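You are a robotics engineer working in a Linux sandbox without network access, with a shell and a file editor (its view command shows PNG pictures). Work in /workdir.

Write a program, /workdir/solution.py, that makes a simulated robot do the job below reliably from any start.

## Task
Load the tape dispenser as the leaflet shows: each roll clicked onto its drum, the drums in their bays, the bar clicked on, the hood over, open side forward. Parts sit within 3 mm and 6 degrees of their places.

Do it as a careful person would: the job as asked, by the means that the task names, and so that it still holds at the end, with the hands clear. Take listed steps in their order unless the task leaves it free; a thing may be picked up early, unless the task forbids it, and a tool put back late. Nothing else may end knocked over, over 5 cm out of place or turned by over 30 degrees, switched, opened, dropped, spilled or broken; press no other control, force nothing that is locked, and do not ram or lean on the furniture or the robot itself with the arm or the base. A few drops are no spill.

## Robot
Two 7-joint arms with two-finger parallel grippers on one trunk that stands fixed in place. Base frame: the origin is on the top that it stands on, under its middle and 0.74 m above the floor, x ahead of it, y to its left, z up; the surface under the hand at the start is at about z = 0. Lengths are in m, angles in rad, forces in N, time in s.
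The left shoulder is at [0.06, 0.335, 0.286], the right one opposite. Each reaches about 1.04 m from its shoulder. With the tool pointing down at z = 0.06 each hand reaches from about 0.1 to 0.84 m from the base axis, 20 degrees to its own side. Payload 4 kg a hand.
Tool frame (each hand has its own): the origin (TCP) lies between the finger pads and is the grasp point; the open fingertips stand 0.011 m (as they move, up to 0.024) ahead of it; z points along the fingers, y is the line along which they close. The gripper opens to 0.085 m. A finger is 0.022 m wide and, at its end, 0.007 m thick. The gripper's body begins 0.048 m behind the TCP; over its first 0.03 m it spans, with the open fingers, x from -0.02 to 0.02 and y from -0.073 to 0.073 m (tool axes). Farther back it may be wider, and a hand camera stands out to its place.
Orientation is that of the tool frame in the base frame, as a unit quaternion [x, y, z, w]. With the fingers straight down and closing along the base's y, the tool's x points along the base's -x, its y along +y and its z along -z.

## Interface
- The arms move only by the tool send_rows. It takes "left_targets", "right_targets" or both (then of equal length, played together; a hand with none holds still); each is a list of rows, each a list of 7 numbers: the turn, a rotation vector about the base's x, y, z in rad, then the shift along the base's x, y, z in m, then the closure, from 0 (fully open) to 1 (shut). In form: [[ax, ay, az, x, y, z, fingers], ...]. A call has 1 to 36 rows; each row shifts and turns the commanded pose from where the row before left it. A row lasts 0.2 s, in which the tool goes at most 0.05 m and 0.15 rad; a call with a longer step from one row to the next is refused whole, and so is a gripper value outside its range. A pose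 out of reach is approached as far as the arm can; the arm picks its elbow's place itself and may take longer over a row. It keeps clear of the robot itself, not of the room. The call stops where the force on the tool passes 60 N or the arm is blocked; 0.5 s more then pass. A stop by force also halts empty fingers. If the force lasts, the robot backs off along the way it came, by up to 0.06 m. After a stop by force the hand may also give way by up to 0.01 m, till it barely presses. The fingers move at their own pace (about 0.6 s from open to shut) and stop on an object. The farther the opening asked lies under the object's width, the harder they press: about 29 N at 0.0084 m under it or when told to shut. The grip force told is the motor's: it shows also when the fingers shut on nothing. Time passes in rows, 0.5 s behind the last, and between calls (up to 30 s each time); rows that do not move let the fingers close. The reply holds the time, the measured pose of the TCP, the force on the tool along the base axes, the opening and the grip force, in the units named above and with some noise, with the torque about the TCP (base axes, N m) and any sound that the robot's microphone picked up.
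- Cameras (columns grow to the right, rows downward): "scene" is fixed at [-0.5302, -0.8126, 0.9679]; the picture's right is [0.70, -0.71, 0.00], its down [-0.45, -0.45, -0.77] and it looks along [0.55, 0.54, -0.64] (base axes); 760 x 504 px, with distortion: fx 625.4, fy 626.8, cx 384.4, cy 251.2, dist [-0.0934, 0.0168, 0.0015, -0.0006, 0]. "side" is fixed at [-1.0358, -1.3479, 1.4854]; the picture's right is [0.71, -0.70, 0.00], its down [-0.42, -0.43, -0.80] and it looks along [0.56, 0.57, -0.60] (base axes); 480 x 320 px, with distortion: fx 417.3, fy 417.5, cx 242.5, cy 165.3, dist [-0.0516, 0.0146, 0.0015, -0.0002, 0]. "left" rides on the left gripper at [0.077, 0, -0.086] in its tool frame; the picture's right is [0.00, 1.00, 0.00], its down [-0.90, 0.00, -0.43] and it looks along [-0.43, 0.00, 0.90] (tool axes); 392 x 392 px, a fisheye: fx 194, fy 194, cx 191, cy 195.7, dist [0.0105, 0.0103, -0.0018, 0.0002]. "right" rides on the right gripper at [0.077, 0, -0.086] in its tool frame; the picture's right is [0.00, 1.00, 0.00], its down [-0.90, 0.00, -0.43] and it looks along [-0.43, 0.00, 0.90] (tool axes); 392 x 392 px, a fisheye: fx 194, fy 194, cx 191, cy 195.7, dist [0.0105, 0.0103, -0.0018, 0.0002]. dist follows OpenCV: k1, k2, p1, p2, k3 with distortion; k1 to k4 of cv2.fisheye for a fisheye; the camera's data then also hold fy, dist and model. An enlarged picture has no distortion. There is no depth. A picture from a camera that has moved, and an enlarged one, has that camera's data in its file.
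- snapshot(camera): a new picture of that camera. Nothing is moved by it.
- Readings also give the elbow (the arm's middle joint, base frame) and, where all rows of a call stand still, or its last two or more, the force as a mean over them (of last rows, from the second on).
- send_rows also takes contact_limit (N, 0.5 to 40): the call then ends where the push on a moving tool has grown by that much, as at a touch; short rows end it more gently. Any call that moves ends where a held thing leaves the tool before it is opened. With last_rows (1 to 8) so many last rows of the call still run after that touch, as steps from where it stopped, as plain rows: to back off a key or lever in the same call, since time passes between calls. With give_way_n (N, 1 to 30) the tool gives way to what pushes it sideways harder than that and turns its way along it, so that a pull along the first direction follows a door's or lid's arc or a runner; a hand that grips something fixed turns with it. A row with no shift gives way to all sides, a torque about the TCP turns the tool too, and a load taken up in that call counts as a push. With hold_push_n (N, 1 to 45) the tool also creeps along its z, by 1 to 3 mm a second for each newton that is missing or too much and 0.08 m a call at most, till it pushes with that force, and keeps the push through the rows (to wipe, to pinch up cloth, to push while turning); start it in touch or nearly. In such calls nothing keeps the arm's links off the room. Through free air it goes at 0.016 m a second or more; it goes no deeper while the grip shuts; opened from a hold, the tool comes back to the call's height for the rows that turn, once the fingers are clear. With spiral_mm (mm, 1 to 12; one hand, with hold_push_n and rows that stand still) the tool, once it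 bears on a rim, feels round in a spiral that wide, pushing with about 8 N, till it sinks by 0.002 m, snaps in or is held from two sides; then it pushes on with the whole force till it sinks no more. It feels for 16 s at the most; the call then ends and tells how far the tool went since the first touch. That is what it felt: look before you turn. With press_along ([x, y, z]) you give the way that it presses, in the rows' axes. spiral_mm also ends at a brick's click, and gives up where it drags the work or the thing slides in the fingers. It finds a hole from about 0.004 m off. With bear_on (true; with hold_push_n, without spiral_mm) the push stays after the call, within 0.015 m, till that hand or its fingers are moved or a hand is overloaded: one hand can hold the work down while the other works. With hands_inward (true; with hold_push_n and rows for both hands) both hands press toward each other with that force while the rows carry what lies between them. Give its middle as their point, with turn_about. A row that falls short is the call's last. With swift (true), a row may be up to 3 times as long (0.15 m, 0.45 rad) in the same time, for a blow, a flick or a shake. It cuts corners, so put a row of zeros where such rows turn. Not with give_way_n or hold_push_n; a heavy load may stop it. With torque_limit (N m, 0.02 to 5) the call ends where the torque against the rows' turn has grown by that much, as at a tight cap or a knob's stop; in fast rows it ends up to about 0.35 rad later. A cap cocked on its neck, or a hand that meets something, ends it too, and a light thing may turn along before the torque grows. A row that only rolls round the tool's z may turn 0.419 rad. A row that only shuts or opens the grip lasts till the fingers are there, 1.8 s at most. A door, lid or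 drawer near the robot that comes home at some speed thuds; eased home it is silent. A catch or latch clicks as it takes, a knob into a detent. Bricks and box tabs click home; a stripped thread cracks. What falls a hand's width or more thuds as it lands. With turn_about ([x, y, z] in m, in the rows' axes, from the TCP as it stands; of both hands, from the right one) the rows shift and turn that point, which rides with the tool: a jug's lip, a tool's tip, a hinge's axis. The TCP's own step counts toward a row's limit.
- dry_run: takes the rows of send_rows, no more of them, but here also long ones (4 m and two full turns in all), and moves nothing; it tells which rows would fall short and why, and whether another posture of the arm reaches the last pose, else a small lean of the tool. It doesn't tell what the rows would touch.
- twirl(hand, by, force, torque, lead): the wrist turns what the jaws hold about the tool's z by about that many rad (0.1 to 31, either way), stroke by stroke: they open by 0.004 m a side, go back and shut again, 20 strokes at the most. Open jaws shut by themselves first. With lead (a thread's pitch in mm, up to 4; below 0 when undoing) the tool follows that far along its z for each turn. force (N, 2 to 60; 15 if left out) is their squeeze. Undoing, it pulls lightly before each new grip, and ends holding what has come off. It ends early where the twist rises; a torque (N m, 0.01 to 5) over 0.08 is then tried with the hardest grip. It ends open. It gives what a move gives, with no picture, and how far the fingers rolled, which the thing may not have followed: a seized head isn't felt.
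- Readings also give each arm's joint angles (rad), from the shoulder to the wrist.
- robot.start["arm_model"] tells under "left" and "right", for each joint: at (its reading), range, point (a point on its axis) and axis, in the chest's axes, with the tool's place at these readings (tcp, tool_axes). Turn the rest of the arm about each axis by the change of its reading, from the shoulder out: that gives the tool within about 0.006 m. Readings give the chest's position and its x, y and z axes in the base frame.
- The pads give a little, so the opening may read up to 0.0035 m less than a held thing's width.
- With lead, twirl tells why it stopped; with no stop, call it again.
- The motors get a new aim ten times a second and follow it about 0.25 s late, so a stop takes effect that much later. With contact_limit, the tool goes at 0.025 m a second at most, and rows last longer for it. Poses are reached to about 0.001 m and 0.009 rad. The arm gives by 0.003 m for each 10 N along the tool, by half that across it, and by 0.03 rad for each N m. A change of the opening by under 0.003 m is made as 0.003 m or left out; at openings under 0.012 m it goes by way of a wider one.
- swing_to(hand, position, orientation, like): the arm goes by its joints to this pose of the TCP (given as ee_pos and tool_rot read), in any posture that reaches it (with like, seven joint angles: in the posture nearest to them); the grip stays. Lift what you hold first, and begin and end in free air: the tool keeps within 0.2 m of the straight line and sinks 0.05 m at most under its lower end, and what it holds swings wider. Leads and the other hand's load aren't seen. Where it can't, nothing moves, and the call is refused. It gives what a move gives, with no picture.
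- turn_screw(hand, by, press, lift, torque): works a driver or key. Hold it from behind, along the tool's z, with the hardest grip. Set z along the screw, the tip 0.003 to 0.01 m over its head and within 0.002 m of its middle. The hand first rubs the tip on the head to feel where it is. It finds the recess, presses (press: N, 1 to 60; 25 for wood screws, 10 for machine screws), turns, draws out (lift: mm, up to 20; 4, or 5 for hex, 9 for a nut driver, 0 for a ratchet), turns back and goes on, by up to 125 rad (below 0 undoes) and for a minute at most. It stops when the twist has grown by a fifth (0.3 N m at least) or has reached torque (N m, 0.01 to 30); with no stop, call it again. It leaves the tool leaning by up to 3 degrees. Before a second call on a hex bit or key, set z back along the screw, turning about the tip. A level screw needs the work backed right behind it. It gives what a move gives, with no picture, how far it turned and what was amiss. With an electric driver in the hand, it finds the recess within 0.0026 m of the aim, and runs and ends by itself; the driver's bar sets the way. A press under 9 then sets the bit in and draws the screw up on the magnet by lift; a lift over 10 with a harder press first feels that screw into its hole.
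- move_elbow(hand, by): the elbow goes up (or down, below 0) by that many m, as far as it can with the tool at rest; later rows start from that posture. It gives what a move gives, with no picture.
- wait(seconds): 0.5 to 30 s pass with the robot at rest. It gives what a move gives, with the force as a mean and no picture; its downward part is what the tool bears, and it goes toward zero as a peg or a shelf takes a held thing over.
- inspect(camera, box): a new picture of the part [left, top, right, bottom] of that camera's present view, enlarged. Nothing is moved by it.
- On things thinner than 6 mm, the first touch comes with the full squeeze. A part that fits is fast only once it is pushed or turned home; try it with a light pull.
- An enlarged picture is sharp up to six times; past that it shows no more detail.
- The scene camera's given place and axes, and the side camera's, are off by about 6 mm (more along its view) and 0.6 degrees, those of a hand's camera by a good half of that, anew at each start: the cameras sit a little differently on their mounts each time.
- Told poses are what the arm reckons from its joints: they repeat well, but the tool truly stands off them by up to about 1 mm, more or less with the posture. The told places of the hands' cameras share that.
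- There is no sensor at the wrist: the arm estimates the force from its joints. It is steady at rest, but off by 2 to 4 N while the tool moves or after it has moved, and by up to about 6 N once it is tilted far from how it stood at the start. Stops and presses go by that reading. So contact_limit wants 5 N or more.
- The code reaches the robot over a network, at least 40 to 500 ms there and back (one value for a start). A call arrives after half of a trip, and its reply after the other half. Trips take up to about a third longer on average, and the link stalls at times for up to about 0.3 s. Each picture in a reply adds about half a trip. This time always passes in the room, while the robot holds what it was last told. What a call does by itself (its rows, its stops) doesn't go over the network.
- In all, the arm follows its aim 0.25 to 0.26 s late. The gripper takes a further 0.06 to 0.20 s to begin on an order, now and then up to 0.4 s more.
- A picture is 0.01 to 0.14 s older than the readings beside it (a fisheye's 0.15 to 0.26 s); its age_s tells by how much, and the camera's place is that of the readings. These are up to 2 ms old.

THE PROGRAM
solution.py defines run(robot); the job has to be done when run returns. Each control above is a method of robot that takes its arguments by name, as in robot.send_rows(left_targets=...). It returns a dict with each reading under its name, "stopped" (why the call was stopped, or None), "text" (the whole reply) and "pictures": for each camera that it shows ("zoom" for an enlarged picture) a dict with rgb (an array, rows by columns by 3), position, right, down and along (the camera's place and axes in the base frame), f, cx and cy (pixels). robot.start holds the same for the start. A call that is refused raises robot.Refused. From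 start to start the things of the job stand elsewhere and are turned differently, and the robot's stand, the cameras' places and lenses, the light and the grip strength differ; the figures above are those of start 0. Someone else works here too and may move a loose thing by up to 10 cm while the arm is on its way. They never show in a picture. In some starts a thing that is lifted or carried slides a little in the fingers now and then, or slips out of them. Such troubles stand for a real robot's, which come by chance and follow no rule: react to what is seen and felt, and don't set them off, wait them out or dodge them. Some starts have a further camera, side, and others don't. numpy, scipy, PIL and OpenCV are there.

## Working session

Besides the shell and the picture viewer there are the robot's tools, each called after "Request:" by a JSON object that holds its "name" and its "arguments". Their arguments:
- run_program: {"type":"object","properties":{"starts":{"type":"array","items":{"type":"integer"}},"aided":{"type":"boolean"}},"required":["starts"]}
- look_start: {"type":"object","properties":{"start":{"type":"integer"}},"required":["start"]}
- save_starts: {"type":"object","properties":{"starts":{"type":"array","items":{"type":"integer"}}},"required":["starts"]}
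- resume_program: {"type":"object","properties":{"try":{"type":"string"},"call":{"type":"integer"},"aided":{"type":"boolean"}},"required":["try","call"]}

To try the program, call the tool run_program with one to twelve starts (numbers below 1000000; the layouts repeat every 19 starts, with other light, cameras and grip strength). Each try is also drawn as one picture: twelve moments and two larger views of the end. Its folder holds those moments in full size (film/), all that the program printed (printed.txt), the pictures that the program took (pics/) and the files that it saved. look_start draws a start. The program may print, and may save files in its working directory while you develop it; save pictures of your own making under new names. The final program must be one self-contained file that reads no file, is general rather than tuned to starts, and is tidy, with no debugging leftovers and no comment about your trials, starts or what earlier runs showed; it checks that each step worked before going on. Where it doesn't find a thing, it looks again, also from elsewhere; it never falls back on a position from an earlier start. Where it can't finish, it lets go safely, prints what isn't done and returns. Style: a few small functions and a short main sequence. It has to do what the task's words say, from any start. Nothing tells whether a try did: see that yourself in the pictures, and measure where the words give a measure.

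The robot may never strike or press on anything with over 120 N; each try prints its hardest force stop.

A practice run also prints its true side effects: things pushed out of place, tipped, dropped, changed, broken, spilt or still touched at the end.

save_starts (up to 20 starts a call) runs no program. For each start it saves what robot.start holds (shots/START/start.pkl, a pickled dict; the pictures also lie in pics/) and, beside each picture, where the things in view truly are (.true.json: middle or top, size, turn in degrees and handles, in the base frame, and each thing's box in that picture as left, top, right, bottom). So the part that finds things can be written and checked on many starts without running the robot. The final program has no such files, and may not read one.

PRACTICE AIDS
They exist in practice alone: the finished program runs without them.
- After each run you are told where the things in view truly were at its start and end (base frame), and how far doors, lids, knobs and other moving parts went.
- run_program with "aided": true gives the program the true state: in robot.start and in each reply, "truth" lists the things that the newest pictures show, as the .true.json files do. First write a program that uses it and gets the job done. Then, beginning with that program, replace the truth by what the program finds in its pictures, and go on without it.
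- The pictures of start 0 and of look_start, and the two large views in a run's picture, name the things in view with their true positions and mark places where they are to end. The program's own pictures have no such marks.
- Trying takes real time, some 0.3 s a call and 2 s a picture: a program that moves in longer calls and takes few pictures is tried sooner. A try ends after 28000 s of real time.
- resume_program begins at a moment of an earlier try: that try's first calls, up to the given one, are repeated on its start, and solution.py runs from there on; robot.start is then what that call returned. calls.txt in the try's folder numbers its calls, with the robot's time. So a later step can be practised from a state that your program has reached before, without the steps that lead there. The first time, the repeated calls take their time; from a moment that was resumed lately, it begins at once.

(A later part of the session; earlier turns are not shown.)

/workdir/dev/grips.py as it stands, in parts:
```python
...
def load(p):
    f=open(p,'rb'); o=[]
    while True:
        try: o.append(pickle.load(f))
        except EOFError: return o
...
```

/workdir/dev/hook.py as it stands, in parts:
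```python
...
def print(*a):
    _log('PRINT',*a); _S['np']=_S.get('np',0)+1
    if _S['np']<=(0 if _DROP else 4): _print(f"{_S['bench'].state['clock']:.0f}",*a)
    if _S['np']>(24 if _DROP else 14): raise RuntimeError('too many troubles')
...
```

```bash
cd /workdir && cat src/g_look.py; cat dev/hook.py; cat dev/ev.sh
```

```text
# ---------------------------------------------------------------- looking

# How far a pose may be off: shifts, then turns.
LYING = np.array([5 * MM, 5 * MM, 2.5 * MM, 0.6 * DEG, 0.6 * DEG, 4 * DEG])
LOOSE = np.array([5 * MM, 5 * MM, 5 * MM, 6 * DEG, 6 * DEG, 7 * DEG])
KNOWN = np.array([1.5 * MM, 1.5 * MM, 1.2 * MM, 0.6 * DEG, 0.6 * DEG, 0.8 * DEG])
IN_HAND = np.array([2.5 * MM, 0.8 * MM, 3 * MM, 2 * DEG, 5 * DEG, 2 * DEG])
HANGING = np.array([0.4 * MM, 0.2 * MM, 3 * MM, 0.1 * DEG, 0.3 * DEG, 2 * DEG])
TUMBLED = LOOSE * (1, 1, 1, 2.2, 2.2, 1.5)
# Shares of a model's edges that are found in a picture.
GOOD_FIT, FAIR_FIT, SURE_FIT = 0.4, 0.5, 0.72


class Bench:
    """The robot, and what is known of the things on the table."""

    def __init__(self, robot):
        self.robot, self.state = robot, dict(robot.start)
        self.hands = [Hand(self, side) for side in SIDES]
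        self.mounts = {camera: np.eye(4) for camera in robot.start["pictures"]}
        self.things = make_things()
        self.floor, self.sounds = 0.3, ""
        self.wide_views = [self.view(picture, camera) for camera, picture in robot.start["pictures"].items()]

    def call(self, name, **arguments):
        try:
            reply = getattr(self.robot, name)(**arguments)
        except self.robot.Refused as refusal:
            raise Refusal(str(refusal)) from refusal
        squeezes = {hand: hand.squeeze for hand in self.hands if hand.load}
        self.state.update(reply)
        self.sounds += str(reply.get("heard") or "")
        for hand, squeeze in squeezes.items():
            hand.track_load(squeeze)
        return reply

    def view(self, picture, camera):
        body = np.vstack([MAST] + [balls for hand in self.hands for balls in (hand.chain.column, hand.body())])
        return View(picture, camera, self.mounts, body)

    def snapshot(self, camera):
        return self.view(self.call("snapshot", camera=camera)["pictures"][camera], camera)

    def foreseen(self, hand):
        """The view that a hand's camera would give now, without a new picture."""
        place = zip(("right", "down", "along", "position"), (hand.pose @ hand.eye)[:3].T)
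        return self.view({**self.robot.start["pictures"][hand.side], **dict(place)}, hand.side)

    def zoom(self, hand, thing, rim=0.014):
        """A picture that is filled by the thing and a rim around it."""
        whole = self.foreseen(hand)
        pixels = whole.project(carry(thing.pose, thing.probes))
        pixels = pixels[pixels[:, 0] > -1e3]
        if len(pixels) > 3:
            half = max(np.ptp(pixels, axis=0).max() / 2 + rim * whole.scale(thing.centre), 30)
            middle = ((pixels.min(0) + pixels.max(0)) / 2).clip(half, whole.size - half)
            if half < 125:
                corners = np.r_[middle - half, middle + half].astype(int).tolist()
                return self.view(self.call("inspect", camera=hand.side, box=corners)["pictures"]["zoom"], hand.side)
        return self.snapshot(hand.side)

    def wall(self):
        """A plane behind the leaflet, which stands with its back to the wall."""
        pose = self.things["leaflet"].pose
        if pose is None:
            return np.array([0, 0, 1, 1.0])
        normal = -pose[:3, 1]
        offsets = [0.1 - normal @ pose[:3, 3]] + [0.11 - normal @ hand.chain.points[1] for hand in self.hands]
        return np.r_[normal, max(offsets)]

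    def unhidden(self, thing, points, eye, through=()):
        """Which points have no other thing in front of them."""
        free = np.ones(len(points), bool)
        for other in self.things.values():
            if other is not thing and other.pose is not None and other not in through:
                back = inverse(other.pose)
                free &= ~hidden(other.shape.solids, carry(back, points), carry(back, eye))
        return free


def match_pose(bench, thing, views, guess, spread, pivot=None, shape=None):
    """The pose near a guess at which a thing fits the views, and the share of its edges that do.

    The pose varies in the axes of the pivot. A seventh value lets a soft ring flatten in the grip.
    """
    shape = shape or thing.shape
    pivot = frame(carry(guess, thing.middle)) if pivot is None else pivot
    local = inverse(pivot) @ guess
    middle = carry(local, thing.middle)

    def pose_at(values):
        return pivot @ frame(values[:3], values[3:6]) @ local

    def place(values, points):
        points = carry(local, points)
        if len(values) > 6:
            points = middle + (points - middle) * (1, 1 - values[6], 1)
        return carry(pivot @ frame(values[:3], values[3:6]), points)

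    def edges_in(values, view):
        eye = view.pose[:3, 3]
        edges = shape.visible(carry(inverse(pose_at(values)), eye))
        edges = edges[view.shows(place(values, edges[:, 0]))]
        return edges[bench.unhidden(thing, place(values, edges[:, 0]), eye)]

    values, share = fit(views, edges_in, place, spread)
    sunk = -MM - carry(pose_at(values), thing.shape.skin)[:, 2].min()
    return raised(pose_at(values), max(sunk, 0) if thing.grasps else 0), share


def best_match(bench, thing, view, spreads, pivot=None, shape=None, heights=(0,)):
    """Corrects a thing's pose, searching ever wider till the fit is sure; tells whether it is there."""
    pose, share = None, GOOD_FIT * thing.clarity
    for (k, spread), height in itertools.product(enumerate(spreads), heights):
        if share < SURE_FIT:
            found, fitting = match_pose(bench, thing, [view], raised(thing.pose, height), spread, pivot, shape)
            if fitting - 0.04 * k > share:
                pose, share = found, fitting - 0.04 * k
    if pose is not None:
        thing.pose = pose
    return pose is not None


def locate(bench, hand, thing, *spreads, heights=(0,)):
    return best_match(bench, thing, bench.zoom(hand, thing), spreads, heights=heights)


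def locate_base(bench, hand, base):
    """Tells whether a base is still in its place, unless the hand hides it from its own camera."""
    return share_in_view(bench, base, base.pose, bench.foreseen(hand)) < 0.15 or locate(bench, hand, base, KNOWN, LYING)


def locate_load(bench, hand):
    """Measures how the load sits in the fingers."""
    thing, view = hand.load, bench.zoom(hand, hand.load)
    hand.check_load()
    pivot = hand.pose @ frame(Z * (tip_reach(hand.opening) - 5 * MM))
    spreads = [IN_HAND] if hand.grasp.within else [IN_HAND, IN_HAND * (3, 1, 3, 1, 3, 1)]
    if thing.soft:
        spreads = [np.r_[spread * (1, 2, 1, 1, 1, 1), 0.03] for spread in spreads]
    elif thing.kind == "hood":
        spreads = [HANGING, HANGING * (1, 1, 3, 1, 1, 1), *spreads]
    found = best_match(bench, thing, view, spreads, pivot, thing.pinched if abs(hand.grip[1, 2]) > 0.9 else None)
    hand.grip = inverse(hand.pose) @ thing.pose
    hand.check_load(unseen=not found)
    hand.felt = thing.pose
    return found


def outlooks(point, distances, eye):
    """Tool poses from which the hand's camera looks at a point."""
    directions = [Z] + [carry(turn @ spin(slope * DEG, Y), Z) for slope in (22, 42) for turn in yaws(40)]
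    return np.array([axes_frame(unit(np.cross(d, X)), -d, point + distance * d) @ roll @ frame(-eye[:3, 3])
                     for d in directions for distance in distances for roll in yaws(72)])


def go_look(bench, point, distance, earlier, thing=None, hands=None):
    """Brings a camera to a clear view of a point that differs from the earlier ones."""
    mount = bench.hands[0].eye
    tools = outlooks(point, (distance, 1.45 * distance), mount)
    eyes = carry(tools, mount[:3, 3])
    cost = 2 * np.linalg.norm(eyes - point, axis=1) / distance
    cost += [4 * np.mean(~bench.unhidden(thing, point + 0.03 * np.array([X, Y, -X, -Y]), eye)) for eye in eyes]
    for view in earlier:
        cost += 2.5 * np.exp(-np.sum((eyes - view.pose[:3, 3]) ** 2, 1) / (0.5 * distance) ** 2)
        cost += 1.5 * np.exp(-apart(tools @ mount, view.pose)[1] ** 2)
    choices = []
    for hand in hands or bench.hands:
        room = Room(hand, other_arm=False)
        effort, joints = room.rate(tools, hand.carried(), least=0.03)
        effort[carry(tools, hand.carried()[:, :3])[..., 2].min(1) < bench.floor + 0.015] = np.inf
        total = cost + 0.5 * effort + 3 * bool(hand.load) + 0.25 * np.abs(joints - hand.joints).max(1)
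        choices += [(total[k], hand, joints[k]) for k in np.argsort(total)[:3] if total[k] < np.inf]
    for _, hand, joints in sorted(choices, key=lambda choice: choice[0]):
        load = hand.load
        try:
            travel(hand, joints)
            return hand
        except Trouble:
            if hand.load is not load:
                raise
    return None


def share_in_view(bench, thing, pose, view):
    points = carry(pose, thing.probes)
    return np.mean(view.shows(points, 12) & bench.unhidden(thing, points, view.pose[:3, 3]))


def in_sight(bench, hand, thing):
    view = bench.foreseen(hand)
    ray = view.pose[:3, 3] - thing.centre
    return share_in_view(bench, thing, thing.pose, view) > 0.8 and np.linalg.norm(ray) < 0.6 and unit(ray)[2] > 0.6


def open_side_votes(bench, hood, pose, view):
    """Evidence for a pose of the hood, against that pose turned about.

    The sheet over the open side ends high up, the back wall at the foot.
    Lines that fall on one another, or on the lid's edges, tell nothing.
    """
    heights = [(-1, 75), (1, 0), (1, 75), (-1, 0), (1, 110), (-1, 110)]
    lines = carry(pose, np.array([lattice(range(-84, 85, 4), [53.5 * side], z) for side, z in heights]) * MM)
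    pixels, votes = view.project(lines), 0
    for k, sign in enumerate((1, 1, -1, -1)):
        gaps = cdist(pixels[k], np.delete(pixels, k, 0).reshape(-1, 2)).min(1) / view.scale(pose[:3, 3])
        points = lines[k][(gaps > 6 * MM) & view.shows(lines[k]) & bench.unhidden(hood, lines[k], view.pose[:3, 3])]
        if len(points) > 12:
            edges = np.stack([points, 0 * points + pose[:3, 0]], 1)
            offset, trust = Outline(view, edges, lambda _, places: places, np.zeros(1)).match(3 * MM)
            votes += sign * np.mean((trust > 0.3) & (np.abs(offset - np.median(offset)) < 0.8 * MM))
    return votes


def match_lying(bench, bar, views, pose):
    """The best fit of the bar flat or on edge, on the table or on a plate, under a supposed pose."""
    heading = np.arctan2(pose[1, 0], pose[0, 0]) * Z
    guesses = [frame((*pose[:2, 3], z * MM), heading) @ rest for rest, _ in bar.rests for z in (0, PLATE_Z)]
    return max((match_pose(bench, bar, views, guess, LYING) for guess in guesses), key=lambda f: f[1])


def judge(bench, thing, views, spread):
    """The pose and share of a fit, and by how much it beats the thing turned about or its look-alikes."""
    pose, share = match_pose(bench, thing, views, thing.pose, spread)
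    if thing.kind == "bar":
        # Its shadow can pass for one of its faces, so a pose in which it can rest counts for more.
        lying = match_lying(bench, thing, views, pose)
        pose, share = lying if lying[1] > share - 0.12 else (pose, share)
    if thing.kind == "hood":
        votes = sum(open_side_votes(bench, thing, pose, view) for view in views)
        votes += 2 * (apart(pose, thing.last_pose)[0] < 0.04) * pose[:3, 0] @ thing.last_pose[:3, 0]
        return pose @ QUARTERS[0 if votes > 0 else 2], share, 0.1 * abs(votes) / len(views)
    if thing.sided:
        turned, rival = match_pose(bench, thing, views, pose @ QUARTERS[2], spread)
        return pose if share > rival else turned, max(share, rival), abs(share - rival) / 2
    rivals = [match_pose(bench, thing, views, thing.pose, spread, shape=other.shape)[1]
              for other in bench.things.values() if other.soft and thing.soft and other is not thing
              and not (other.identified and thing.identified)]
    return pose, share, share - max(rivals, default=0)


def study(bench, thing, spread, views=None):
    """Checks a supposed pose of a thing in close views; tells whether it is there."""
    views = views or [bench.zoom(hand, thing) for hand in bench.hands if in_sight(bench, hand, thing)]
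    for _ in range(5):
        if len(views) > (thing.sided or thing.clarity < 1):
            pose, share, lead = judge(bench, thing, views, spread)
            shown = max(share_in_view(bench, thing, pose, view) for view in views)
            if shown < 0.4 or thing.sided and pose[2, 2] < 0.5:
                share = 0
            if share > (FAIR_FIT if len(views) > 1 else SURE_FIT) and lead > 0.1 / len(views):
                thing.pose, thing.sure, thing.identified = pose, True, True
                return True
            if len(views) > 1 and (share < GOOD_FIT * min(1, 0.3 * len(views)) or lead < -0.03):
                break
        if hand := go_look(bench, thing.centre, 0.27, views, thing):
            views.append(bench.zoom(hand, thing))
    return False


def examine(bench, thing):
    """Looks from three sides for a thing that lies near its supposed place, whichever way up."""
    views = []
    for _ in range(3):
        if hand := go_look(bench, thing.centre, 0.27, views, thing):
            views.append(bench.zoom(hand, thing, 0.04))
    count = 3000
    rests = np.array([rest for rest, _ in thing.rests])[RANDOM.integers(len(thing.rests), size=count)]
    poses = frame(0 * Z, RANDOM.uniform(0, 7, (count, 1)) * Z) @ rests
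    shifts = (thing.centre - carry(poses, thing.middle) + RANDOM.normal(size=(count, 3)) * 0.012) * (1, 1, 0)
    if thing.grasps:
        poses[::2, :3, :3] = Rotation.random(count // 2, RANDOM).as_matrix()
        shifts[::2] = thing.centre - carry(poses[::2], thing.middle) + RANDOM.normal(size=(count // 2, 3)) * 0.014
    poses[:, :3, 3] += shifts
    if len(views) > 1:
        guesses = [thing.pose, *rummage(thing.shape, views, poses)]
        thing.pose = max((match_pose(bench, thing, views, pose, LOOSE) for pose in guesses), key=lambda f: f[1])[0]
    return study(bench, thing, LOOSE, views)


def identify(bench, thing, top, heights=()):
    """Tries the likeliest places of a thing in a top view: upright, or fallen onto one of some heights."""
    taken = [other.centre for other in bench.things.values() if other.sure and other.kind == thing.kind]
    rests = [(raised(rest, height), turn) for height in heights for rest, turn in thing.rests]
    found = [(score, pose) for score, pose in top.candidates(thing.shape, rests or thing.rests[:1])
             if all(np.linalg.norm(carry(pose, thing.middle) - centre) > 0.025 for centre in taken)]
    for score, thing.pose in found[:3]:
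        if score > 0.3 * found[0][0] and (examine(bench, thing) if heights else study(bench, thing, LYING)):
            return True
    thing.pose = None
    return False


def known_points(bench):
    """Points on the known things, but for those on which others may lie."""
    known = [t for t in bench.things.values() if t.pose is not None and t.name not in ("dispenser", "board", "hood")]
    return np.vstack([carry(thing.pose, thing.shape.skin) for thing in known] + [-Z])


def sweep(bench, points, distance):
    """Wide pictures of some points, each from a new side."""
    views = []
    for point in points:
        if hand := go_look(bench, point, distance, views):
            views.append(bench.snapshot(hand.side))
    return views


def table_points(bench, offsets):
    return [carry(bench.things["leaflet"].pose, (x, -0.28, 0)) for x in offsets]


def find_nearby(bench, thing):
    if thing.centre[2] < 0.11 and study(bench, thing, LOOSE):
        return True
    spot, thing.pose = thing.centre * (1, 1, 0), None
    top = TopView(sweep(bench, [spot] * 4, 0.36), spot[:2] + [[-0.3], [0.3]], known_points(bench))
    return identify(bench, thing, top, (0, 0.016, 0.04, 0.07) if thing.grasps else (0,))


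def find_anywhere(bench, thing):
    views = sweep(bench, table_points(bench, np.arange(-0.6, 0.7, 0.2)), 0.4)
    views += [bench.snapshot(camera) for camera in bench.mounts if camera not in SIDES]
    return identify(bench, thing, TopView(views, TABLE_AREA, known_points(bench)), (0, 0.016))


def find(bench, thing):
    """Looks for a thing that isn't where it was: at that place, near it, then all over the table.

    If it hasn't moved after all, it is hard to make out, and poorer fits will do from then on.
    """
    last = thing.last_pose = thing.last_pose if thing.pose is None else thing.pose
    thing.sure = False
    if not (thing.pose is not None and find_nearby(bench, thing) or find_anywhere(bench, thing)):
        raise Missing(f"the {thing.name} can't be found")
    thing.pose = max((thing.pose @ twin for twin in thing.twins), key=lambda pose: pose[:3, 2] @ last[:3, 2])
    if apart(last, thing.pose)[0] < 4 * MM:
        thing.clarity = max(0.6, thing.clarity - 0.2)


def calibrate(bench, hand):
    """Finds how the camera sits on the hand, from views of the dispenser; takes wide pictures too."""
    dispenser, views, sightings = bench.things["dispenser"], [], []
    points = dispenser.probes[::5]
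    for distance in (0.3, 0.25, 0.36, 0.25, 0.3, 0.25, 0.36, 0.3):
        if len(sightings) < 5 and go_look(bench, dispenser.centre, distance, views, dispenser, [hand]):
            views.append(bench.zoom(hand, dispenser))
            if len(views) < 3:
                bench.wide_views.append(bench.snapshot(hand.side))
            fits = [match_pose(bench, dispenser, views[-1:], dispenser.pose @ turn, LYING * (1, 1, 2, 1, 1, 1))
                    for turn in QUARTERS[:1 if dispenser.sure else 3:2]]
            pose, share = max(fits, key=lambda f: f[1])
            if share > GOOD_FIT and share_in_view(bench, dispenser, pose, views[-1]) > 0.4:
                dispenser.pose, dispenser.sure = pose, True
                sightings.append((views[-1].told, carry(inverse(views[-1].pose) @ pose, points)))
    if len(sightings) < 3:
        raise Trouble(f"the {hand.side} camera got no good views of the dispenser")

    def misses(values):
        mount, pose = frame(values[:3], values[3:6]), dispenser.pose @ frame(values[6:9], values[9:])
        errors = [(carry(told @ mount, seen) - carry(pose, points)).ravel() for told, seen in sightings]
        off_table = pose[2] * (0.2, 0.2, 0, 2)
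        return np.r_[np.concatenate(errors) / len(points) ** 0.5, off_table, 0.1 * values[:3], 0.05 * values[3:6]] / MM

    values = least_squares(misses, np.zeros(12), loss="soft_l1", f_scale=0.1).x
    bench.mounts[hand.side] = frame(values[:3], values[3:6])
    dispenser.pose = dispenser.pose @ frame(values[6:9], values[9:])


def look_round(bench):
    """Takes wide pictures from high up, with the wrists turned three ways."""
    for hand in bench.hands:
        hand.move(raised(hand.pose, max(0.35 - hand.pose[2, 3], 0.01)))
    for hand in bench.hands:
        out = (hand.pose[:3, 3] - hand.chain.points[0])[:2]
        joints = hand.chain.facing(np.arctan2(out[1], out[0]).clip(-1.2, 1.2), 0.12, 1.3)[0]
        for roll in np.array([2.1, 0, -2.1]) * (1 if hand.joints[6] > 0 else -1):
            joints[6] = roll
            travel(hand, joints)
            bench.wide_views.append(bench.snapshot(hand.side))


def get_bearings(bench):
    """Finds the leaflet and the dispenser, and calibrates both hand cameras."""
    look_round(bench)
    top = TopView(bench.wide_views, TABLE_AREA, -Z[None])
    views = [view for view in bench.wide_views if view.camera in SIDES]
    for thing in (bench.things["leaflet"], bench.things["dispenser"]):
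        fits = [(score, *match_pose(bench, thing, views, pose, LYING))
                for score, pose in top.candidates(thing.shape, thing.rests)]
        if not fits:
            raise Missing(f"the {thing.name} can't be found")
        thing.pose, thing.sure = max(fits, key=lambda f: f[0] * f[2] ** 2)[1], False
    bench.floor = 0.155
    for hand in bench.hands:
        calibrate(bench, hand)


def survey(bench):
    """Finds the things on the table that aren't known yet."""
    things, carton = bench.things, bench.things["carton"]
    bench.wide_views += sweep(bench, table_points(bench, (-0.55, -0.4, 0.5)), 0.4)
    top = TopView(bench.wide_views, TABLE_AREA, known_points(bench))
    for score, pose in top.candidates(carton.shape, carton.rests)[:1]:
        carton.pose = pose if score > 0.15 else None
    loose = [t for t in things.values() if t.pose is None and t is not carton and not t.pinched]
    for thing in [t for t in loose if not identify(bench, t, top)]:
        find(bench, thing)
    bench.floor = 0.145




# ======== development hook ========
import time as _t, pickle as _pk, traceback as _tb, os as _os
_L=open('log.txt','w'); _S=dict(n=0,truth={},bench=None)
np.set_printoptions(suppress=True,linewidth=200,precision=2)
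def _log(*a):
    b=_S['bench']; _L.write(f"{b.state['clock'] if b else 0:7.1f} "+' '.join(str(x) for x in a)+'\n'); _L.flush()
_print=print; _R=np.random.default_rng(); _DROP=None
#DROP
def print(*a):
    _log('PRINT',*a); _S['np']=_S.get('np',0)+1
    if _S['np']<=(0 if _DROP else 4): _print(f"{_S['bench'].state['clock']:.0f}",*a)
    if _S['np']>(24 if _DROP else 14): raise RuntimeError('too many troubles')
_call=Bench.call
def _c(self,name,**k):
    _S['bench']=self
    with open('state.pkl','ab') as f:
        if not _S.get('dumped'):
            _S['dumped']=1; st=dict(self.robot.start); st['pictures']={c:{**p,'rgb':p['rgb'].shape} for c,p in st['pictures'].items()}; _pk.dump(st,f)
        _pk.dump(dict(clock=self.state['clock'],things={n:(t.pose,t.sure) for n,t in self.things.items()},mounts=dict(self.mounts),floor=self.floor,
            hands=[(h.asked,h.load and h.load.name,h.grip,h.width) for h in self.hands]),f)
    try: r=_call(self,name,**k)
    except Refusal as e: _log('REFUSED',name,k.get('hand'),np.round(k.get('like',[]),2),str(e)[:100]); raise
    for t in r.get('truth') or []:
        o=_S['truth'].get(t['name']); _S['truth'][t['name']]=t
        if o and 'centre' in t and any(w in t['name'] for w in('board','dispenser','leaflet','carton')) and np.linalg.norm(np.subtract(t['centre'],o['centre']))>.0018: _log('  MOVED',t['name'],(np.subtract(t['centre'],o['centre']))*1000)
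    for h in self.hands:
        if h.load and not h.other.load and _S.get('drop',{}).get(h.load.name) is not None and name!='inspect':
            _S['drop'][h.load.name]-=1
            if _S['drop'][h.load.name]<0:
                _S['drop'][h.load.name]=None; _log('DROP',h.load.name,h.load.centre,f'{np.degrees(np.arccos(h.load.pose[2,2])):.0f}deg')
                self.state.update(self.robot.send_rows(**{h.side+'_targets':[[0]*6+[1-min(OPEN,h.opening+.014)/OPEN]]*3+[[0]*6+[1-h.asked/OPEN]]*4}))
    ex=[l for l in r['text'].split('\n') if l and not l.startswith(('clock','left_','right_','chest','left joints allow','right joints allow','left joints','right joints','stopped in','heard'))] if name in('send_rows','swing_to') else []
    if r.get('stopped') or r.get('heard') or ex: _log('   !',name,(r.get('stopped') or '')[:90],r.get('heard') or '',' | '.join(ex)[:200])
    return r
Bench.call=_c
_TN={'12 mm roll':'narrow','24 mm roll':'medium','36 mm roll':'wide'}
def _truth(thing):
    key=_TN.get(thing.name,thing.name.replace('loaded ',''))
    for n,t in _S['truth'].items():
        if key in n: return t
_mp=match_pose
def match_pose(bench,thing,views,guess,spread,pivot=None,shape=None):
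    t0=_t.process_time(); pose,share=_mp(bench,thing,views,guess,spread,pivot,shape); _S['n']+=1; t=_truth(thing); e=''
    if t: e=f"err {(carry(pose,thing.middle)-t['centre'])*1000} tilt {np.degrees(np.arccos(np.clip(pose[2,2],-1,1))):.1f}/{t['tilt']} yaw {np.degrees(np.arctan2(pose[1,0],pose[0,0])):.1f}/{t['yaw']}"
    _log(f"  fit#{_S['n']} {thing.name}{'*' if shape else ''} {views[-1].camera[0]}{len(views)} share {share:.2f} d {(carry(pose,thing.middle)-carry(guess,thing.middle))*1000} {np.degrees(apart(pose,guess)[1]):.1f}deg",e,f'{_t.process_time()-t0:.1f}s')
    v=views[-1]; sh=shape or thing.shape; ed=sh.visible(carry(inverse(pose),v.pose[:3,3])); p=carry(pose,ed[:,0]); p=p[v.shows(p)]; p=p[bench.unhidden(thing,p,v.pose[:3,3])]
    im=cv2.resize(v.rgb[:,:,::-1],None,fx=1.5,fy=1.5,interpolation=cv2.INTER_CUBIC)
    for u in v.project(p): cv2.circle(im,tuple(np.round(((u+.5)*1.5-.5)*16).astype(int)),11,(0,255,0),-1,cv2.LINE_AA,4)
    cv2.imwrite(f"f{_S['n']:03}.jpg",im)
    with open('fits.pkl','ab') as f:
        _pk.dump(dict(n=_S['n'],name=thing.name,guess=guess,spread=spread,pivot=pivot,pose=pose,share=share,rival=shape is not None,truth=t,things={k:x.pose for k,x in bench.things.items()},mounts=dict(bench.mounts),
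          views=[{k:(cv2.imencode('.png',x)[1] if k=='rgb' else x) for k,x in vars(w).items() if k not in('cache','mounts')} for w in views]),f)
    return pose,share
def _wrap(name,show=lambda *a,**k:'',after=lambda r,*a,**k:''):
    f=globals()[name]
    def g(*a,**k):
        if name!='follow': _log(name,show(*a,**k))
        t0=_t.process_time(); r=f(*a,**k); x=after(r,*a,**k)
        if x: _log(' ->',name,x)
        return r
    globals()[name]=g
def _tilt(p): return f'{np.degrees(np.arccos(np.clip(-p[2,2],-1,1))):.0f}deg'
_wrap('locate_load',lambda b,h:f'{h.opening*1000:.1f} {h.squeeze}')
_wrap('travel',lambda h,g,**k:f"{h.side} {g} {h.chain.forward(g)[0][0,:3,3]} {_tilt(h.chain.forward(g)[0][0])}",lambda r,h,g,**k:f'dq {h.joints-g}' if np.abs(h.joints-g).max()>0.25 else '')
_wrap('follow',lambda h,g:h.side,lambda r,*a:'' if r else 'NO WAY'); _wrap('pick',lambda b,t,g:t.name); _wrap('hand_over',lambda b,h,g:h.side); _wrap('find',lambda b,t:t.name)
_wrap('put',lambda b,h,g,*a:f'{h.load.name} {h.side}'); _wrap('set_down',lambda b,h,*a:h.side)
_wrap('press',lambda b,d,*a:d.name,lambda r,*a:f'click {r}'); _wrap('calibrate',lambda b,h:h.side,lambda r,b,h:f"{b.mounts[h.side][:3,3]*1000} {turn_between(np.eye(4),b.mounts[h.side])/DEG}")
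_wrap('sink',lambda h,t,s:f'off {(h.pose-t)[:3,3]*1000} {turn_between(t,h.pose)/DEG}',lambda r,h,t,s:f"{r} off {(h.pose-t)[:3,3]*1000} {turn_between(t,h.pose)/DEG} F {h.reading('ft_force')}")
_wrap('study',lambda b,t,*a:f'{t.name} {t.centre}',lambda r,*a:str(r)); _wrap('examine',lambda b,t:f'{t.name} {t.centre}'); _wrap('judge',lambda *a:'',lambda r,*a:f'{r[1]:.2f} {r[2]:.2f}')
_wrap('feels_seated',lambda *a:'',lambda r,b,h:f'{r} top {carry(h.pose,.135*Z)[2]*1000-149:.1f}')
_off=offsets
def offsets(t,g):
    r=_off(t,g); _log(f'  offsets {t.name} {r[0]*1000:.1f} {r[1]*1000:.1f} {r[2]/DEG:.1f}'); return r
_th=Hand.take_hold
def _t2(self,t,g):
    _log('  hold off',carry(inverse(t.pose@g.tool),self.pose[:3,3])*1000,self.joints)
    _th(self,t,g)
    if t.soft: _log(f'  grip {self.asked*1000:.2f} {self.opening*1000:.1f}/{self.squeeze}')
    if _DROP and t.name not in _S.setdefault('drop',{}) and _R.uniform()<_DROP(t): _S['drop'][t.name]=int(_R.integers(2,8))
Hand.take_hold=_t2
_so=Hand.set_opening
def _s2(self,o):
    a=(self.opening,self.squeeze); _so(self,o)
    if self.squeeze>0.5 or a[1]>0.5: _log(f'  width {self.side} {a[0]*1000:.1f}/{a[1]} -> {self.opening*1000:.1f}/{self.squeeze}')
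Hand.set_opening=_s2
_cand=TopView.candidates
def _c2(self,*a,**k):
    t0=_t.process_time(); r=_cand(self,*a,**k); _log('  cands',[(round(s,3),*p[:2,3].round(2).tolist()) for s,p in r[:4]],f'{_t.process_time()-t0:.1f}s'); return r
TopView.candidates=_c2
_run=run
def run(robot):
    for t in robot.start.get('truth') or []: _S['truth'][t['name']]=t
    try: _run(robot)
    except Exception as e: _log(_tb.format_exc()); _print('EXC',repr(e))
    _print('troubles',_S.get('np',0))
    import resource; _log('END cpu',_t.process_time(),'rss',resource.getrusage(0).ru_maxrss//1024)
#!/bin/bash
# ev.sh RUN: events of each start
for d in /workdir/runs/$1*; do echo "== ${d##*/}"; grep -E 'DROP|PRINT|MOVED|Traceback|Error|END|examine|-> study' $d/log.txt | awk -v t0=${2:-0} '$1>=t0' | sed 's/; trying again//; s/ -> study//; s/PRINT //; s/  */ /g' | awk '{ if ($2=="True"||$2=="False") {if (last!="") printf " %s", substr($2,1,1)} else {printf "\n%s", substr($0,1,90); last=$2} }'; echo; done
```

```bash
cd /workdir && for s in 110 111 112 115 116 118; do dev/ev.sh 059_start$s; done; ls runs/059_start115 | grep -v '^f[0-9]'
```

```text
== 059_start110

 224.4 DROP yellow drum [0.66 0.35 0.13] 0deg
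 227.1 the yellow drum slipped out
 244.7 examine yellow drum [0.65 0.36 0.02] T
 304.3 DROP 12 mm roll [0.65 0.36 0.13] 0deg
 446.2 DROP 24 mm roll [0.58 0.29 0.14] 0deg
 448.9 the 24 mm roll slipped out F
 479.2 examine 24 mm roll [0.41 0.69 0.09] F
 500.9 examine 24 mm roll [0.06 0.15 0.12] F
 516.2 examine 24 mm roll [0.51 0.67 0.05] F
 615.4 examine 24 mm roll [0.58 0.29 0.03] T
 696.2 DROP loaded red drum [0.5 0.15 0.32] 10deg
 698.7 MOVED leaflet [-1. -3. 0.]
 698.7 MOVED loading board [0. 2. 0.]
 701.0 the loaded red drum isn't where it was
 713.2 the loaded red drum slipped out
 733.1 examine loaded red drum [0.5 0.15 0.04] T
 872.0 DROP 36 mm roll [0.5 0.22 0.16] 0deg
 875.4 the 36 mm roll slipped out T
 906.7 the 36 mm roll slipped out T
 942.7 the 36 mm roll slipped out T
 1055.1 DROP loaded blue drum [0.51 0.13 0.33] 45deg
 1062.0 MOVED leaflet [ 0. -3. 0.]
 1062.0 MOVED loading board [0. 2. 0.]
 1067.2 the loaded blue drum isn't where it was
 1083.5 the loaded blue drum slipped out
 1113.9 examine loaded blue drum [0.52 0.15 0.03] T
 1171.1 the loaded blue drum slipped out T
 1284.8 DROP hood [0.12 0.05 0.13] 1deg
 1287.4 the hood slipped out
 1314.3 the bar slipped out T
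 1348.7 DROP bar [0.35 0.21 0.14] 0deg
 1357.0 the bar slipped out T
 1383.5 the bar slipped out T
 1389.3 no way to carry the bar to its place T
 1394.2 no way to carry the bar to its place F
 1443.1 examine bar [0.32 0.18 0.02] T
 1461.6 no way to carry the bar to its place T
 1477.8 no way to carry the bar to its place T
 1487.3 no way to carry the bar to its place T
 1496.7 no way to carry the bar to its place T
 1506.0 no way to carry the bar to its place T
 1515.2 no way to carry the bar to its place
 1515.2 the bar wouldn't go into its place; beginning the step anew T
 1525.0 no way to carry the bar to its place T
 1534.1 no way to carry the bar to its place
 1534.1 Traceback (most recent call last):
Traceback (most recent call last):
RuntimeError: too many troubles
 1534.1 END cpu 323.023799942 rss 378
== 059_start111

 296.5 DROP loaded yellow drum [ 0.24 -0.3 0.18] 90deg
 299.3 the loaded yellow drum slipped out
 319.0 examine loaded yellow drum [ 0.24 -0.3 0.09] T
 373.9 DROP 24 mm roll [0.35 0.06 0.14] 0deg
 377.2 the 24 mm roll slipped out F
 400.3 examine 24 mm roll [0.35 0.07 0.03] T
 465.2 the loaded red drum slipped out F
 485.2 examine loaded red drum [0.35 0.06 0.03] T
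 544.2 DROP loaded red drum [0.27 0.17 0.2 ] 10deg
 550.7 the loaded red drum isn't where it was
 557.7 the loaded red drum slipped out
 572.8 examine loaded red drum [0.23 0.16 0.03] T
 827.0 DROP loaded blue drum [0.27 0.17 0.19] 10deg
 845.3 the loaded blue drum slipped out
 868.5 examine loaded blue drum [0.25 0.04 0.03] T
 1043.1 the hood slipped out
 1059.2 examine hood [ 0.17 -0.39 0.14] F
 1083.2 examine hood [ 0.22 -0.43 0.11] F
 1108.1 examine hood [ 0.11 -0.23 0.07] F
 1171.9 examine hood [0.3 0.79 0.07]
 1184.1 MOVED leaflet [ -5. 1198. 0.] F
 1194.7 examine hood [ 0.3 -0.96 0.08] F
 1213.9 examine hood [ 0.43 -0.98 0.07] F
 1229.9 the hood can't be found; beginning the step anew
 1254.0 MOVED leaflet [ 5. -1198. 0.]
 1273.5 examine hood [0.26 0.71 0.07] F
 1299.1 examine hood [ 0.24 -1. 0.08] F
 1315.0 examine hood [ 0.18 -1. 0.08] F
 1336.2 the hood can't be found; beginning the step anew
 1378.8 examine hood [0.3 0.8 0.07]
 1393.0 MOVED leaflet [ -5. 1198. 0.] F
 1404.8 examine hood [-0.02 -0.07 0.08] F
 1430.6 examine hood [ 0.11 -0.12 0.08] F
 1448.1 the hood can't be found; beginning the step anew
 1465.8 MOVED leaflet [ 5. -1198. 0.]
 1497.7 examine hood [ 0.27 -0.94 0.08] F
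 1519.0 examine hood [ 0.12 -0.03 0.07] F
 1537.0 examine hood [0.34 0.65 0.08] F
 1555.6 Giving up: the hood can't be found. Not done: the hood.
 1555.6 END cpu 364.825374455 rss 387
== 059_start112

 273.4 DROP 12 mm roll [0.36 0.49 0.13] 1deg
 309.8 the 12 mm roll didn't click; beginning the step anew T T
 348.5 DROP yellow drum [0.35 0.49 0.13] 0deg
 360.0 the yellow drum slipped out T T
 387.1 the 12 mm roll didn't click; beginning the step anew T T
 432.6 the fingers missed the yellow drum T
 451.2 the fingers missed the yellow drum F
 482.6 examine yellow drum [0.32 0.47 0.03] F
 520.6 examine yellow drum [0.34 0.54 0.02] F
 581.6 examine yellow drum [0.34 0.34 0.03] F
 629.2 examine yellow drum [0.33 0.47 0.03] F
 694.4 examine yellow drum [0.37 0.51 0.03] T
 726.6 the fingers missed the yellow drum T
 746.2 the left hand was held up
 770.0 the left hand was held up
 792.2 the fingers missed the yellow drum F
 851.4 examine yellow drum [0.34 0.47 0.03] F
 913.0 examine yellow drum [0.37 0.36 0.03] F
 930.9 examine yellow drum [0.35 0.33 0.07] F
 985.6 examine yellow drum [0.34 0.46 0.05] F
 1055.8 examine yellow drum [0.34 0.34 0.02] F
 1077.0 the yellow drum can't be found; beginning the step anew
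 1125.2 examine yellow drum [0.32 0.46 0.05] F
 1189.8 examine yellow drum [0.36 0.49 0.03] F
 1242.1 examine yellow drum [0.33 0.35 0.03] F
 1262.3 Giving up: the yellow drum can't be found. Not done: the yellow drum with its roll
 1262.3 END cpu 259.942034044 rss 373
== 059_start115

 228.6 DROP 12 mm roll [0.36 0.31 0.03] 0deg
 290.7 DROP loaded yellow drum [ 0.27 -0.17 0.33] 10deg
 293.9 the loaded yellow drum isn't where it was
 304.1 the loaded yellow drum slipped out
 328.5 examine loaded yellow drum [ 0.24 -0.1 0.02] T
 512.7 DROP 24 mm roll [0.36 0.1 0.15] 1deg
 528.2 the 24 mm roll slipped out
 550.3 examine 24 mm roll [0.36 0.1 0.05] T
 631.7 DROP loaded red drum [ 0.28 -0.27 0.18] 90deg
 643.2 the loaded red drum slipped out T
 761.1 DROP 36 mm roll [0.36 0.1 0.16] 1deg
 763.7 the 36 mm roll slipped out F
 811.2 examine 36 mm roll [-0.07 -0.47 0.05] F
 837.9 examine 36 mm roll [ 0. -0.23 0.09] F
 868.3 examine 36 mm roll [-0.04 -0.33 0.09] F
 957.2 examine 36 mm roll [ 0. -0.52 0.06] F
 982.0 examine 36 mm roll [ 0.01 -0.57 0.06] F
 996.4 examine 36 mm roll [ 0. -0.46 0.06] F
 1015.9 the 36 mm roll can't be found; beginning the step anew
 1066.7 examine 36 mm roll [0.51 0.94 0.06]
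 1082.3 MOVED leaflet [ -14. 1249. 0.] F
 1094.8 examine 36 mm roll [0.51 1.01 0.05] F
 1122.3 examine 36 mm roll [0.51 1.06 0.06] F
 1150.3 the 36 mm roll can't be found; beginning the step anew
 1160.2 MOVED leaflet [ 14. -1249. 0.]
 1196.6 examine 36 mm roll [-0.07 -0.31 0.05] F
 1222.3 examine 36 mm roll [-0.01 -0.72 0.06] F
 1238.4 examine 36 mm roll [0.51 0.93 0.05]
 1249.0 MOVED leaflet [ -14. 1249. 0.] F
 1262.3 the 36 mm roll can't be found; beginning the step anew
 1279.7 MOVED leaflet [ 14. -1249. 0.]
 1307.2 examine 36 mm roll [0.67 1.05 0.05]
 1326.7 MOVED leaflet [ -17. 1274. 0.]
 1332.1 MOVED leaflet [ 1. 44. 0.]
 1335.8 MOVED leaflet [-19. 56. 0.] F
 1340.6 examine 36 mm roll [0.57 0.96 0.05] F
 1360.6 examine 36 mm roll [0.5 0.94 0.06] F
 1378.7 Giving up: the 36 mm roll can't be found. Not done: the blue drum with its roll, t
 1378.7 END cpu 285.771234977 rss 372
== 059_start116

 320.1 DROP 12 mm roll [0.35 0.69 0.13] 0deg
 324.1 the 12 mm roll slipped out
 346.2 examine 12 mm roll [0.35 0.7 0.05] T
 393.6 the 12 mm roll didn't click; beginning the step anew T T
 426.8 DROP yellow drum [0.35 0.59 0.13] 0deg
 429.6 the yellow drum slipped out
 456.5 examine yellow drum [0.39 0.56 0.04] T
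 599.7 the yellow drum catches on something
 700.8 the yellow drum catches on something
 800.0 MOVED loading board [-1. -2. 0.]
 880.8 the yellow drum catches on something
 914.6 MOVED loading board [ 0. -5. 0.]
 921.8 MOVED loading board [ 0. -3. 0.]
 929.4 MOVED loading board [ 0. -2. 0.]
 939.9 MOVED loading board [ 0. -2. 0.]
 939.9 the yellow drum slipped out T
 994.0 MOVED loading board [ 0. -3. 0.]
 1058.5 the yellow drum catches on something
 1209.5 no free way for the left arm
 1209.5 no free way for the left arm
 1209.5 no free way for the left arm
 1258.3 the right arm didn't get through
 1345.3 the yellow drum catches on something
 1440.7 the yellow drum catches on something
 1535.0 the yellow drum catches on something
 1561.2 the right arm didn't get through
 1602.7 MOVED loading board [ 0. -2. 0.]
 1621.9 MOVED loading board [ 0. -3. 0.]
 1667.5 the yellow drum catches on something
 1670.7 the yellow drum wouldn't go into its place; beginning the step anew F
 1795.6 examine 12 mm roll [0.34 0.5 0.02] T
 1980.4 DROP loaded yellow drum [0.21 0.22 0.09] 90deg
 1983.4 the loaded yellow drum slipped out T
 2055.8 DROP red drum [0.36 0.66 0.14] 0deg
 2058.7 the red drum slipped out
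 2081.8 examine red drum [0.37 0.67 0.04] T
 2331.8 the blue drum isn't where it was F
 2372.7 examine blue drum [0.36 0.4 0.05] T
 2434.5 DROP blue drum [0.35 0.46 0.15] 1deg
 2446.6 the blue drum slipped out T
 2587.1 DROP loaded blue drum [0.48 0.01 0.32] 31deg
 2589.7 the loaded blue drum isn't where it was
 2603.8 the loaded blue drum slipped out
 2632.2 examine loaded blue drum [ 0.44 -0.11 0.03] T
 2777.9 DROP bar [0.29 0.29 0.14] 1deg
 2780.7 the bar slipped out
 2780.7 Traceback (most recent call last):
Traceback (most recent call last):
RuntimeError: too many troubles
 2780.7 END cpu 496.912080023 rss 379
== 059_start118

 261.3 DROP 12 mm roll [0.42 0.48 0.04] 0deg
 450.2 the 24 mm roll slipped out
 472.9 examine 24 mm roll [0.41 0.49 0.05] T
 522.2 MOVED loading board [ 3. -1. 0.]
 618.8 DROP loaded red drum [0.28 0.13 0.33] 45deg
 625.3 the loaded red drum slipped out
 652.0 examine loaded red drum [0.15 0.3 0.03] T
 711.7 the loaded red drum is held out badly
 809.9 DROP 36 mm roll [0.37 0.28 0.16] 0deg
 812.8 the 36 mm roll slipped out F
 840.8 examine 36 mm roll [-0.06 -0.42 0.05] F
 863.6 examine 36 mm roll [-0.06 -0.38 0.05] F
 883.6 examine 36 mm roll [0.03 0.1 0.09] F
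 955.3 examine 36 mm roll [0.38 0.28 0.03] T
 1032.2 DROP loaded blue drum [ 0.38 -0.17 0.32] 10deg
 1035.9 the loaded blue drum isn't where it was
 1047.9 the loaded blue drum slipped out
 1065.9 examine loaded blue drum [ 0.21 -0.14 0.03] T
 1217.2 DROP bar [ 0.33 -0.33 0.14] 1deg
 1219.8 the bar slipped out
 1244.7 examine bar [ 0.29 -0.33 0.01] T
 1287.5 the bar slipped out T
 1397.5 the bar didn't click, and is to be turned over; beginning the step anew
 1451.6 the bar slipped out
 1479.4 examine bar [0.39 0.14 0.01] T
 1643.3 the bar didn't click, and is to be turned over; beginning the step anew
 1844.9 the hood slipped out
 1875.0 examine hood [ 0.52 -0.25 0.07] T
 1916.6 DROP hood [ 0.52 -0.25 0.2 ] 0deg
 1919.5 the hood slipped out
 1944.3 examine hood [ 0.24 -0.01 0.11] F
 1964.1 examine hood [ 0.26 -0.54 0.07] F
 1984.5 examine hood [ 0.32 -0.01 0.14] F
 2060.3 examine hood [ 0.24 -0.73 0.07] F
 2082.8 examine hood [ 0.28 -0.72 0.07] F
 2101.9 examine hood [0.28 0.83 0.07] F
 2120.2 the hood can't be found; beginning the step anew
 2175.5 examine hood [ 0.19 -0.74 0.07] F
 2194.6 examine hood [ 0.2 -0.64 0.08] F
 2215.9 examine hood [0.51 0.69 0.07] F
 2241.1 the hood can't be found; beginning the step anew
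 2294.2 examine hood [ 0.36 -0.6 0.08] F
 2316.0 examine hood [ 0.24 -0.6 0.08] F
 2331.8 examine hood [ 0.29 -0.61 0.08] F
 2350.1 the hood can't be found; beginning the step anew
 2404.4 examine hood [0.36 1.06 0.08]
 2428.2 MOVED leaflet [ -12. 1218. 0.] F
 2428.2 examine hood [0.3 1.1 0.08] F
 2452.6 examine hood [-0.1 0.74 0.08] F
 2473.2 Giving up: the hood can't be found. Not done: the hood.
 2473.2 END cpu 418.016468449 rss 365
calls.txt
film
film.png
fits.pkl
log.txt
pics
printed.txt
solution.py
state.pkl
```

```bash
cd /workdir && python3 - <<'E'
import json,glob
for s in (1,):
    for f in sorted(glob.glob(f'shots/{s}/**/*.true.json',recursive=True)):
        print(f)
        d=json.load(open(f))
        for t in (d if isinstance(d,list) else d.get('things',d)):
            print('  ',{k:v for k,v in t.items() if k in('name','centre','size','yaw','top')})
E
cat runs/059_start115/printed.txt | tail -30 | cut -c1-300
```

```text
shots/1/pics/000_left.true.json
   {'name': 'bench tape dispenser', 'centre': [0.3, -0.263, 0.042], 'size': [0.21, 0.172, 0.084], 'yaw': 84.0}
   {'name': 'yellow drum', 'centre': [0.362, 0.307, 0.023], 'size': [0.068, 0.068, 0.038], 'yaw': -91.0}
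   {'name': 'red drum', 'centre': [0.43, -0.048, 0.025], 'size': [0.068, 0.068, 0.05], 'yaw': 6.0}
   {'name': 'blue drum', 'centre': [0.326, -0.067, 0.031], 'size': [0.068, 0.068, 0.062], 'yaw': -104.0}
   {'name': 'clear dust hood', 'centre': [0.294, -0.617, 0.068], 'size': [0.184, 0.11, 0.135], 'yaw': 15.0}
   {'name': 'narrow tape roll', 'centre': [0.19, 0.234, 0.006], 'size': [0.091, 0.091, 0.012], 'yaw': -79.0}
   {'name': 'medium tape roll', 'centre': [0.156, 0.079, 0.012], 'size': [0.091, 0.091, 0.024], 'yaw': 23.0}
   {'name': 'wide tape roll', 'centre': [0.029, -0.207, 0.018], 'size': [0.091, 0.091, 0.036], 'yaw': 100.0}
   {'name': 'tape rest bar', 'centre': [0.204, -0.45, 0.006], 'size': [0.176, 0.016, 0.012], 'yaw': 36.0}
   {'name': 'leaflet', 'centre': [0.602, -0.129, 0.133], 'size': [0.42, 0.193, 0.265], 'yaw': -93.0}
   {'name': 'loading board', 'centre': [0.36, 0.205, 0.007], 'size': [0.3, 0.096, 0.014], 'yaw': -91.0}
shots/1/pics/000_right.true.json
   {'name': 'bench tape dispenser', 'centre': [0.3, -0.263, 0.042], 'size': [0.21, 0.172, 0.084], 'yaw': 84.0}
   {'name': 'yellow drum', 'centre': [0.362, 0.307, 0.023], 'size': [0.068, 0.068, 0.038], 'yaw': -91.0}
   {'name': 'red drum', 'centre': [0.43, -0.048, 0.025], 'size': [0.068, 0.068, 0.05], 'yaw': 6.0}
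   {'name': 'blue drum', 'centre': [0.326, -0.067, 0.031], 'size': [0.068, 0.068, 0.062], 'yaw': -104.0}
   {'name': 'clear dust hood', 'centre': [0.294, -0.617, 0.068], 'size': [0.184, 0.11, 0.135], 'yaw': 15.0}
   {'name': 'narrow tape roll', 'centre': [0.19, 0.234, 0.006], 'size': [0.091, 0.091, 0.012], 'yaw': -79.0}
   {'name': 'medium tape roll', 'centre': [0.156, 0.079, 0.012], 'size': [0.091, 0.091, 0.024], 'yaw': 23.0}
   {'name': 'wide tape roll', 'centre': [0.029, -0.207, 0.018], 'size': [0.091, 0.091, 0.036], 'yaw': 100.0}
   {'name': 'tape rest bar', 'centre': [0.204, -0.45, 0.006], 'size': [0.176, 0.016, 0.012], 'yaw': 36.0}
   {'name': 'leaflet', 'centre': [0.602, -0.129, 0.133], 'size': [0.42, 0.193, 0.265], 'yaw': -93.0}
   {'name': 'loading board', 'centre': [0.36, 0.205, 0.007], 'size': [0.3, 0.096, 0.014], 'yaw': -91.0}
shots/1/pics/000_scene.true.json
   {'name': 'bench tape dispenser', 'centre': [0.3, -0.263, 0.042], 'size': [0.21, 0.172, 0.084], 'yaw': 84.0}
   {'name': 'yellow drum', 'centre': [0.362, 0.307, 0.023], 'size': [0.068, 0.068, 0.038], 'yaw': -91.0}
   {'name': 'red drum', 'centre': [0.43, -0.048, 0.025], 'size': [0.068, 0.068, 0.05], 'yaw': 6.0}
   {'name': 'blue drum', 'centre': [0.326, -0.067, 0.031], 'size': [0.068, 0.068, 0.062], 'yaw': -104.0}
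   {'name': 'clear dust hood', 'centre': [0.294, -0.617, 0.068], 'size': [0.184, 0.11, 0.135], 'yaw': 15.0}
   {'name': 'narrow tape roll', 'centre': [0.19, 0.234, 0.006], 'size': [0.091, 0.091, 0.012], 'yaw': -79.0}
   {'name': 'medium tape roll', 'centre': [0.156, 0.079, 0.012], 'size': [0.091, 0.091, 0.024], 'yaw': 23.0}
   {'name': 'wide tape roll', 'centre': [0.029, -0.207, 0.018], 'size': [0.091, 0.091, 0.036], 'yaw': 100.0}
   {'name': 'tape rest bar', 'centre': [0.204, -0.45, 0.006], 'size': [0.176, 0.016, 0.012], 'yaw': 36.0}
   {'name': 'leaflet', 'centre': [0.602, -0.129, 0.133], 'size': [0.42, 0.193, 0.265], 'yaw': -93.0}
   {'name': 'loading board', 'centre': [0.36, 0.205, 0.007], 'size': [0.3, 0.096, 0.014], 'yaw': -91.0}
shots/1/pics/000_side.true.json
   {'name': 'bench tape dispenser', 'centre': [0.3, -0.263, 0.042], 'size': [0.21, 0.172, 0.084], 'yaw': 84.0}
   {'name': 'yellow drum', 'centre': [0.362, 0.307, 0.023], 'size': [0.068, 0.068, 0.038], 'yaw': -91.0}
   {'name': 'red drum', 'centre': [0.43, -0.048, 0.025], 'size': [0.068, 0.068, 0.05], 'yaw': 6.0}
   {'name': 'blue drum', 'centre': [0.326, -0.067, 0.031], 'size': [0.068, 0.068, 0.062], 'yaw': -104.0}
   {'name': 'clear dust hood', 'centre': [0.294, -0.617, 0.068], 'size': [0.184, 0.11, 0.135], 'yaw': 15.0}
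   {'name': 'narrow tape roll', 'centre': [0.19, 0.234, 0.006], 'size': [0.091, 0.091, 0.012], 'yaw': -79.0}
   {'name': 'medium tape roll', 'centre': [0.156, 0.079, 0.012], 'size': [0.091, 0.091, 0.024], 'yaw': 23.0}
   {'name': 'wide tape roll', 'centre': [0.029, -0.207, 0.018], 'size': [0.091, 0.091, 0.036], 'yaw': 100.0}
   {'name': 'tape rest bar', 'centre': [0.204, -0.45, 0.006], 'size': [0.176, 0.016, 0.012], 'yaw': 36.0}
   {'name': 'leaflet', 'centre': [0.602, -0.129, 0.133], 'size': [0.42, 0.193, 0.265], 'yaw': -93.0}
   {'name': 'loading board', 'centre': [0.36, 0.205, 0.007], 'size': [0.3, 0.096, 0.014], 'yaw': -91.0}
troubles 9
```

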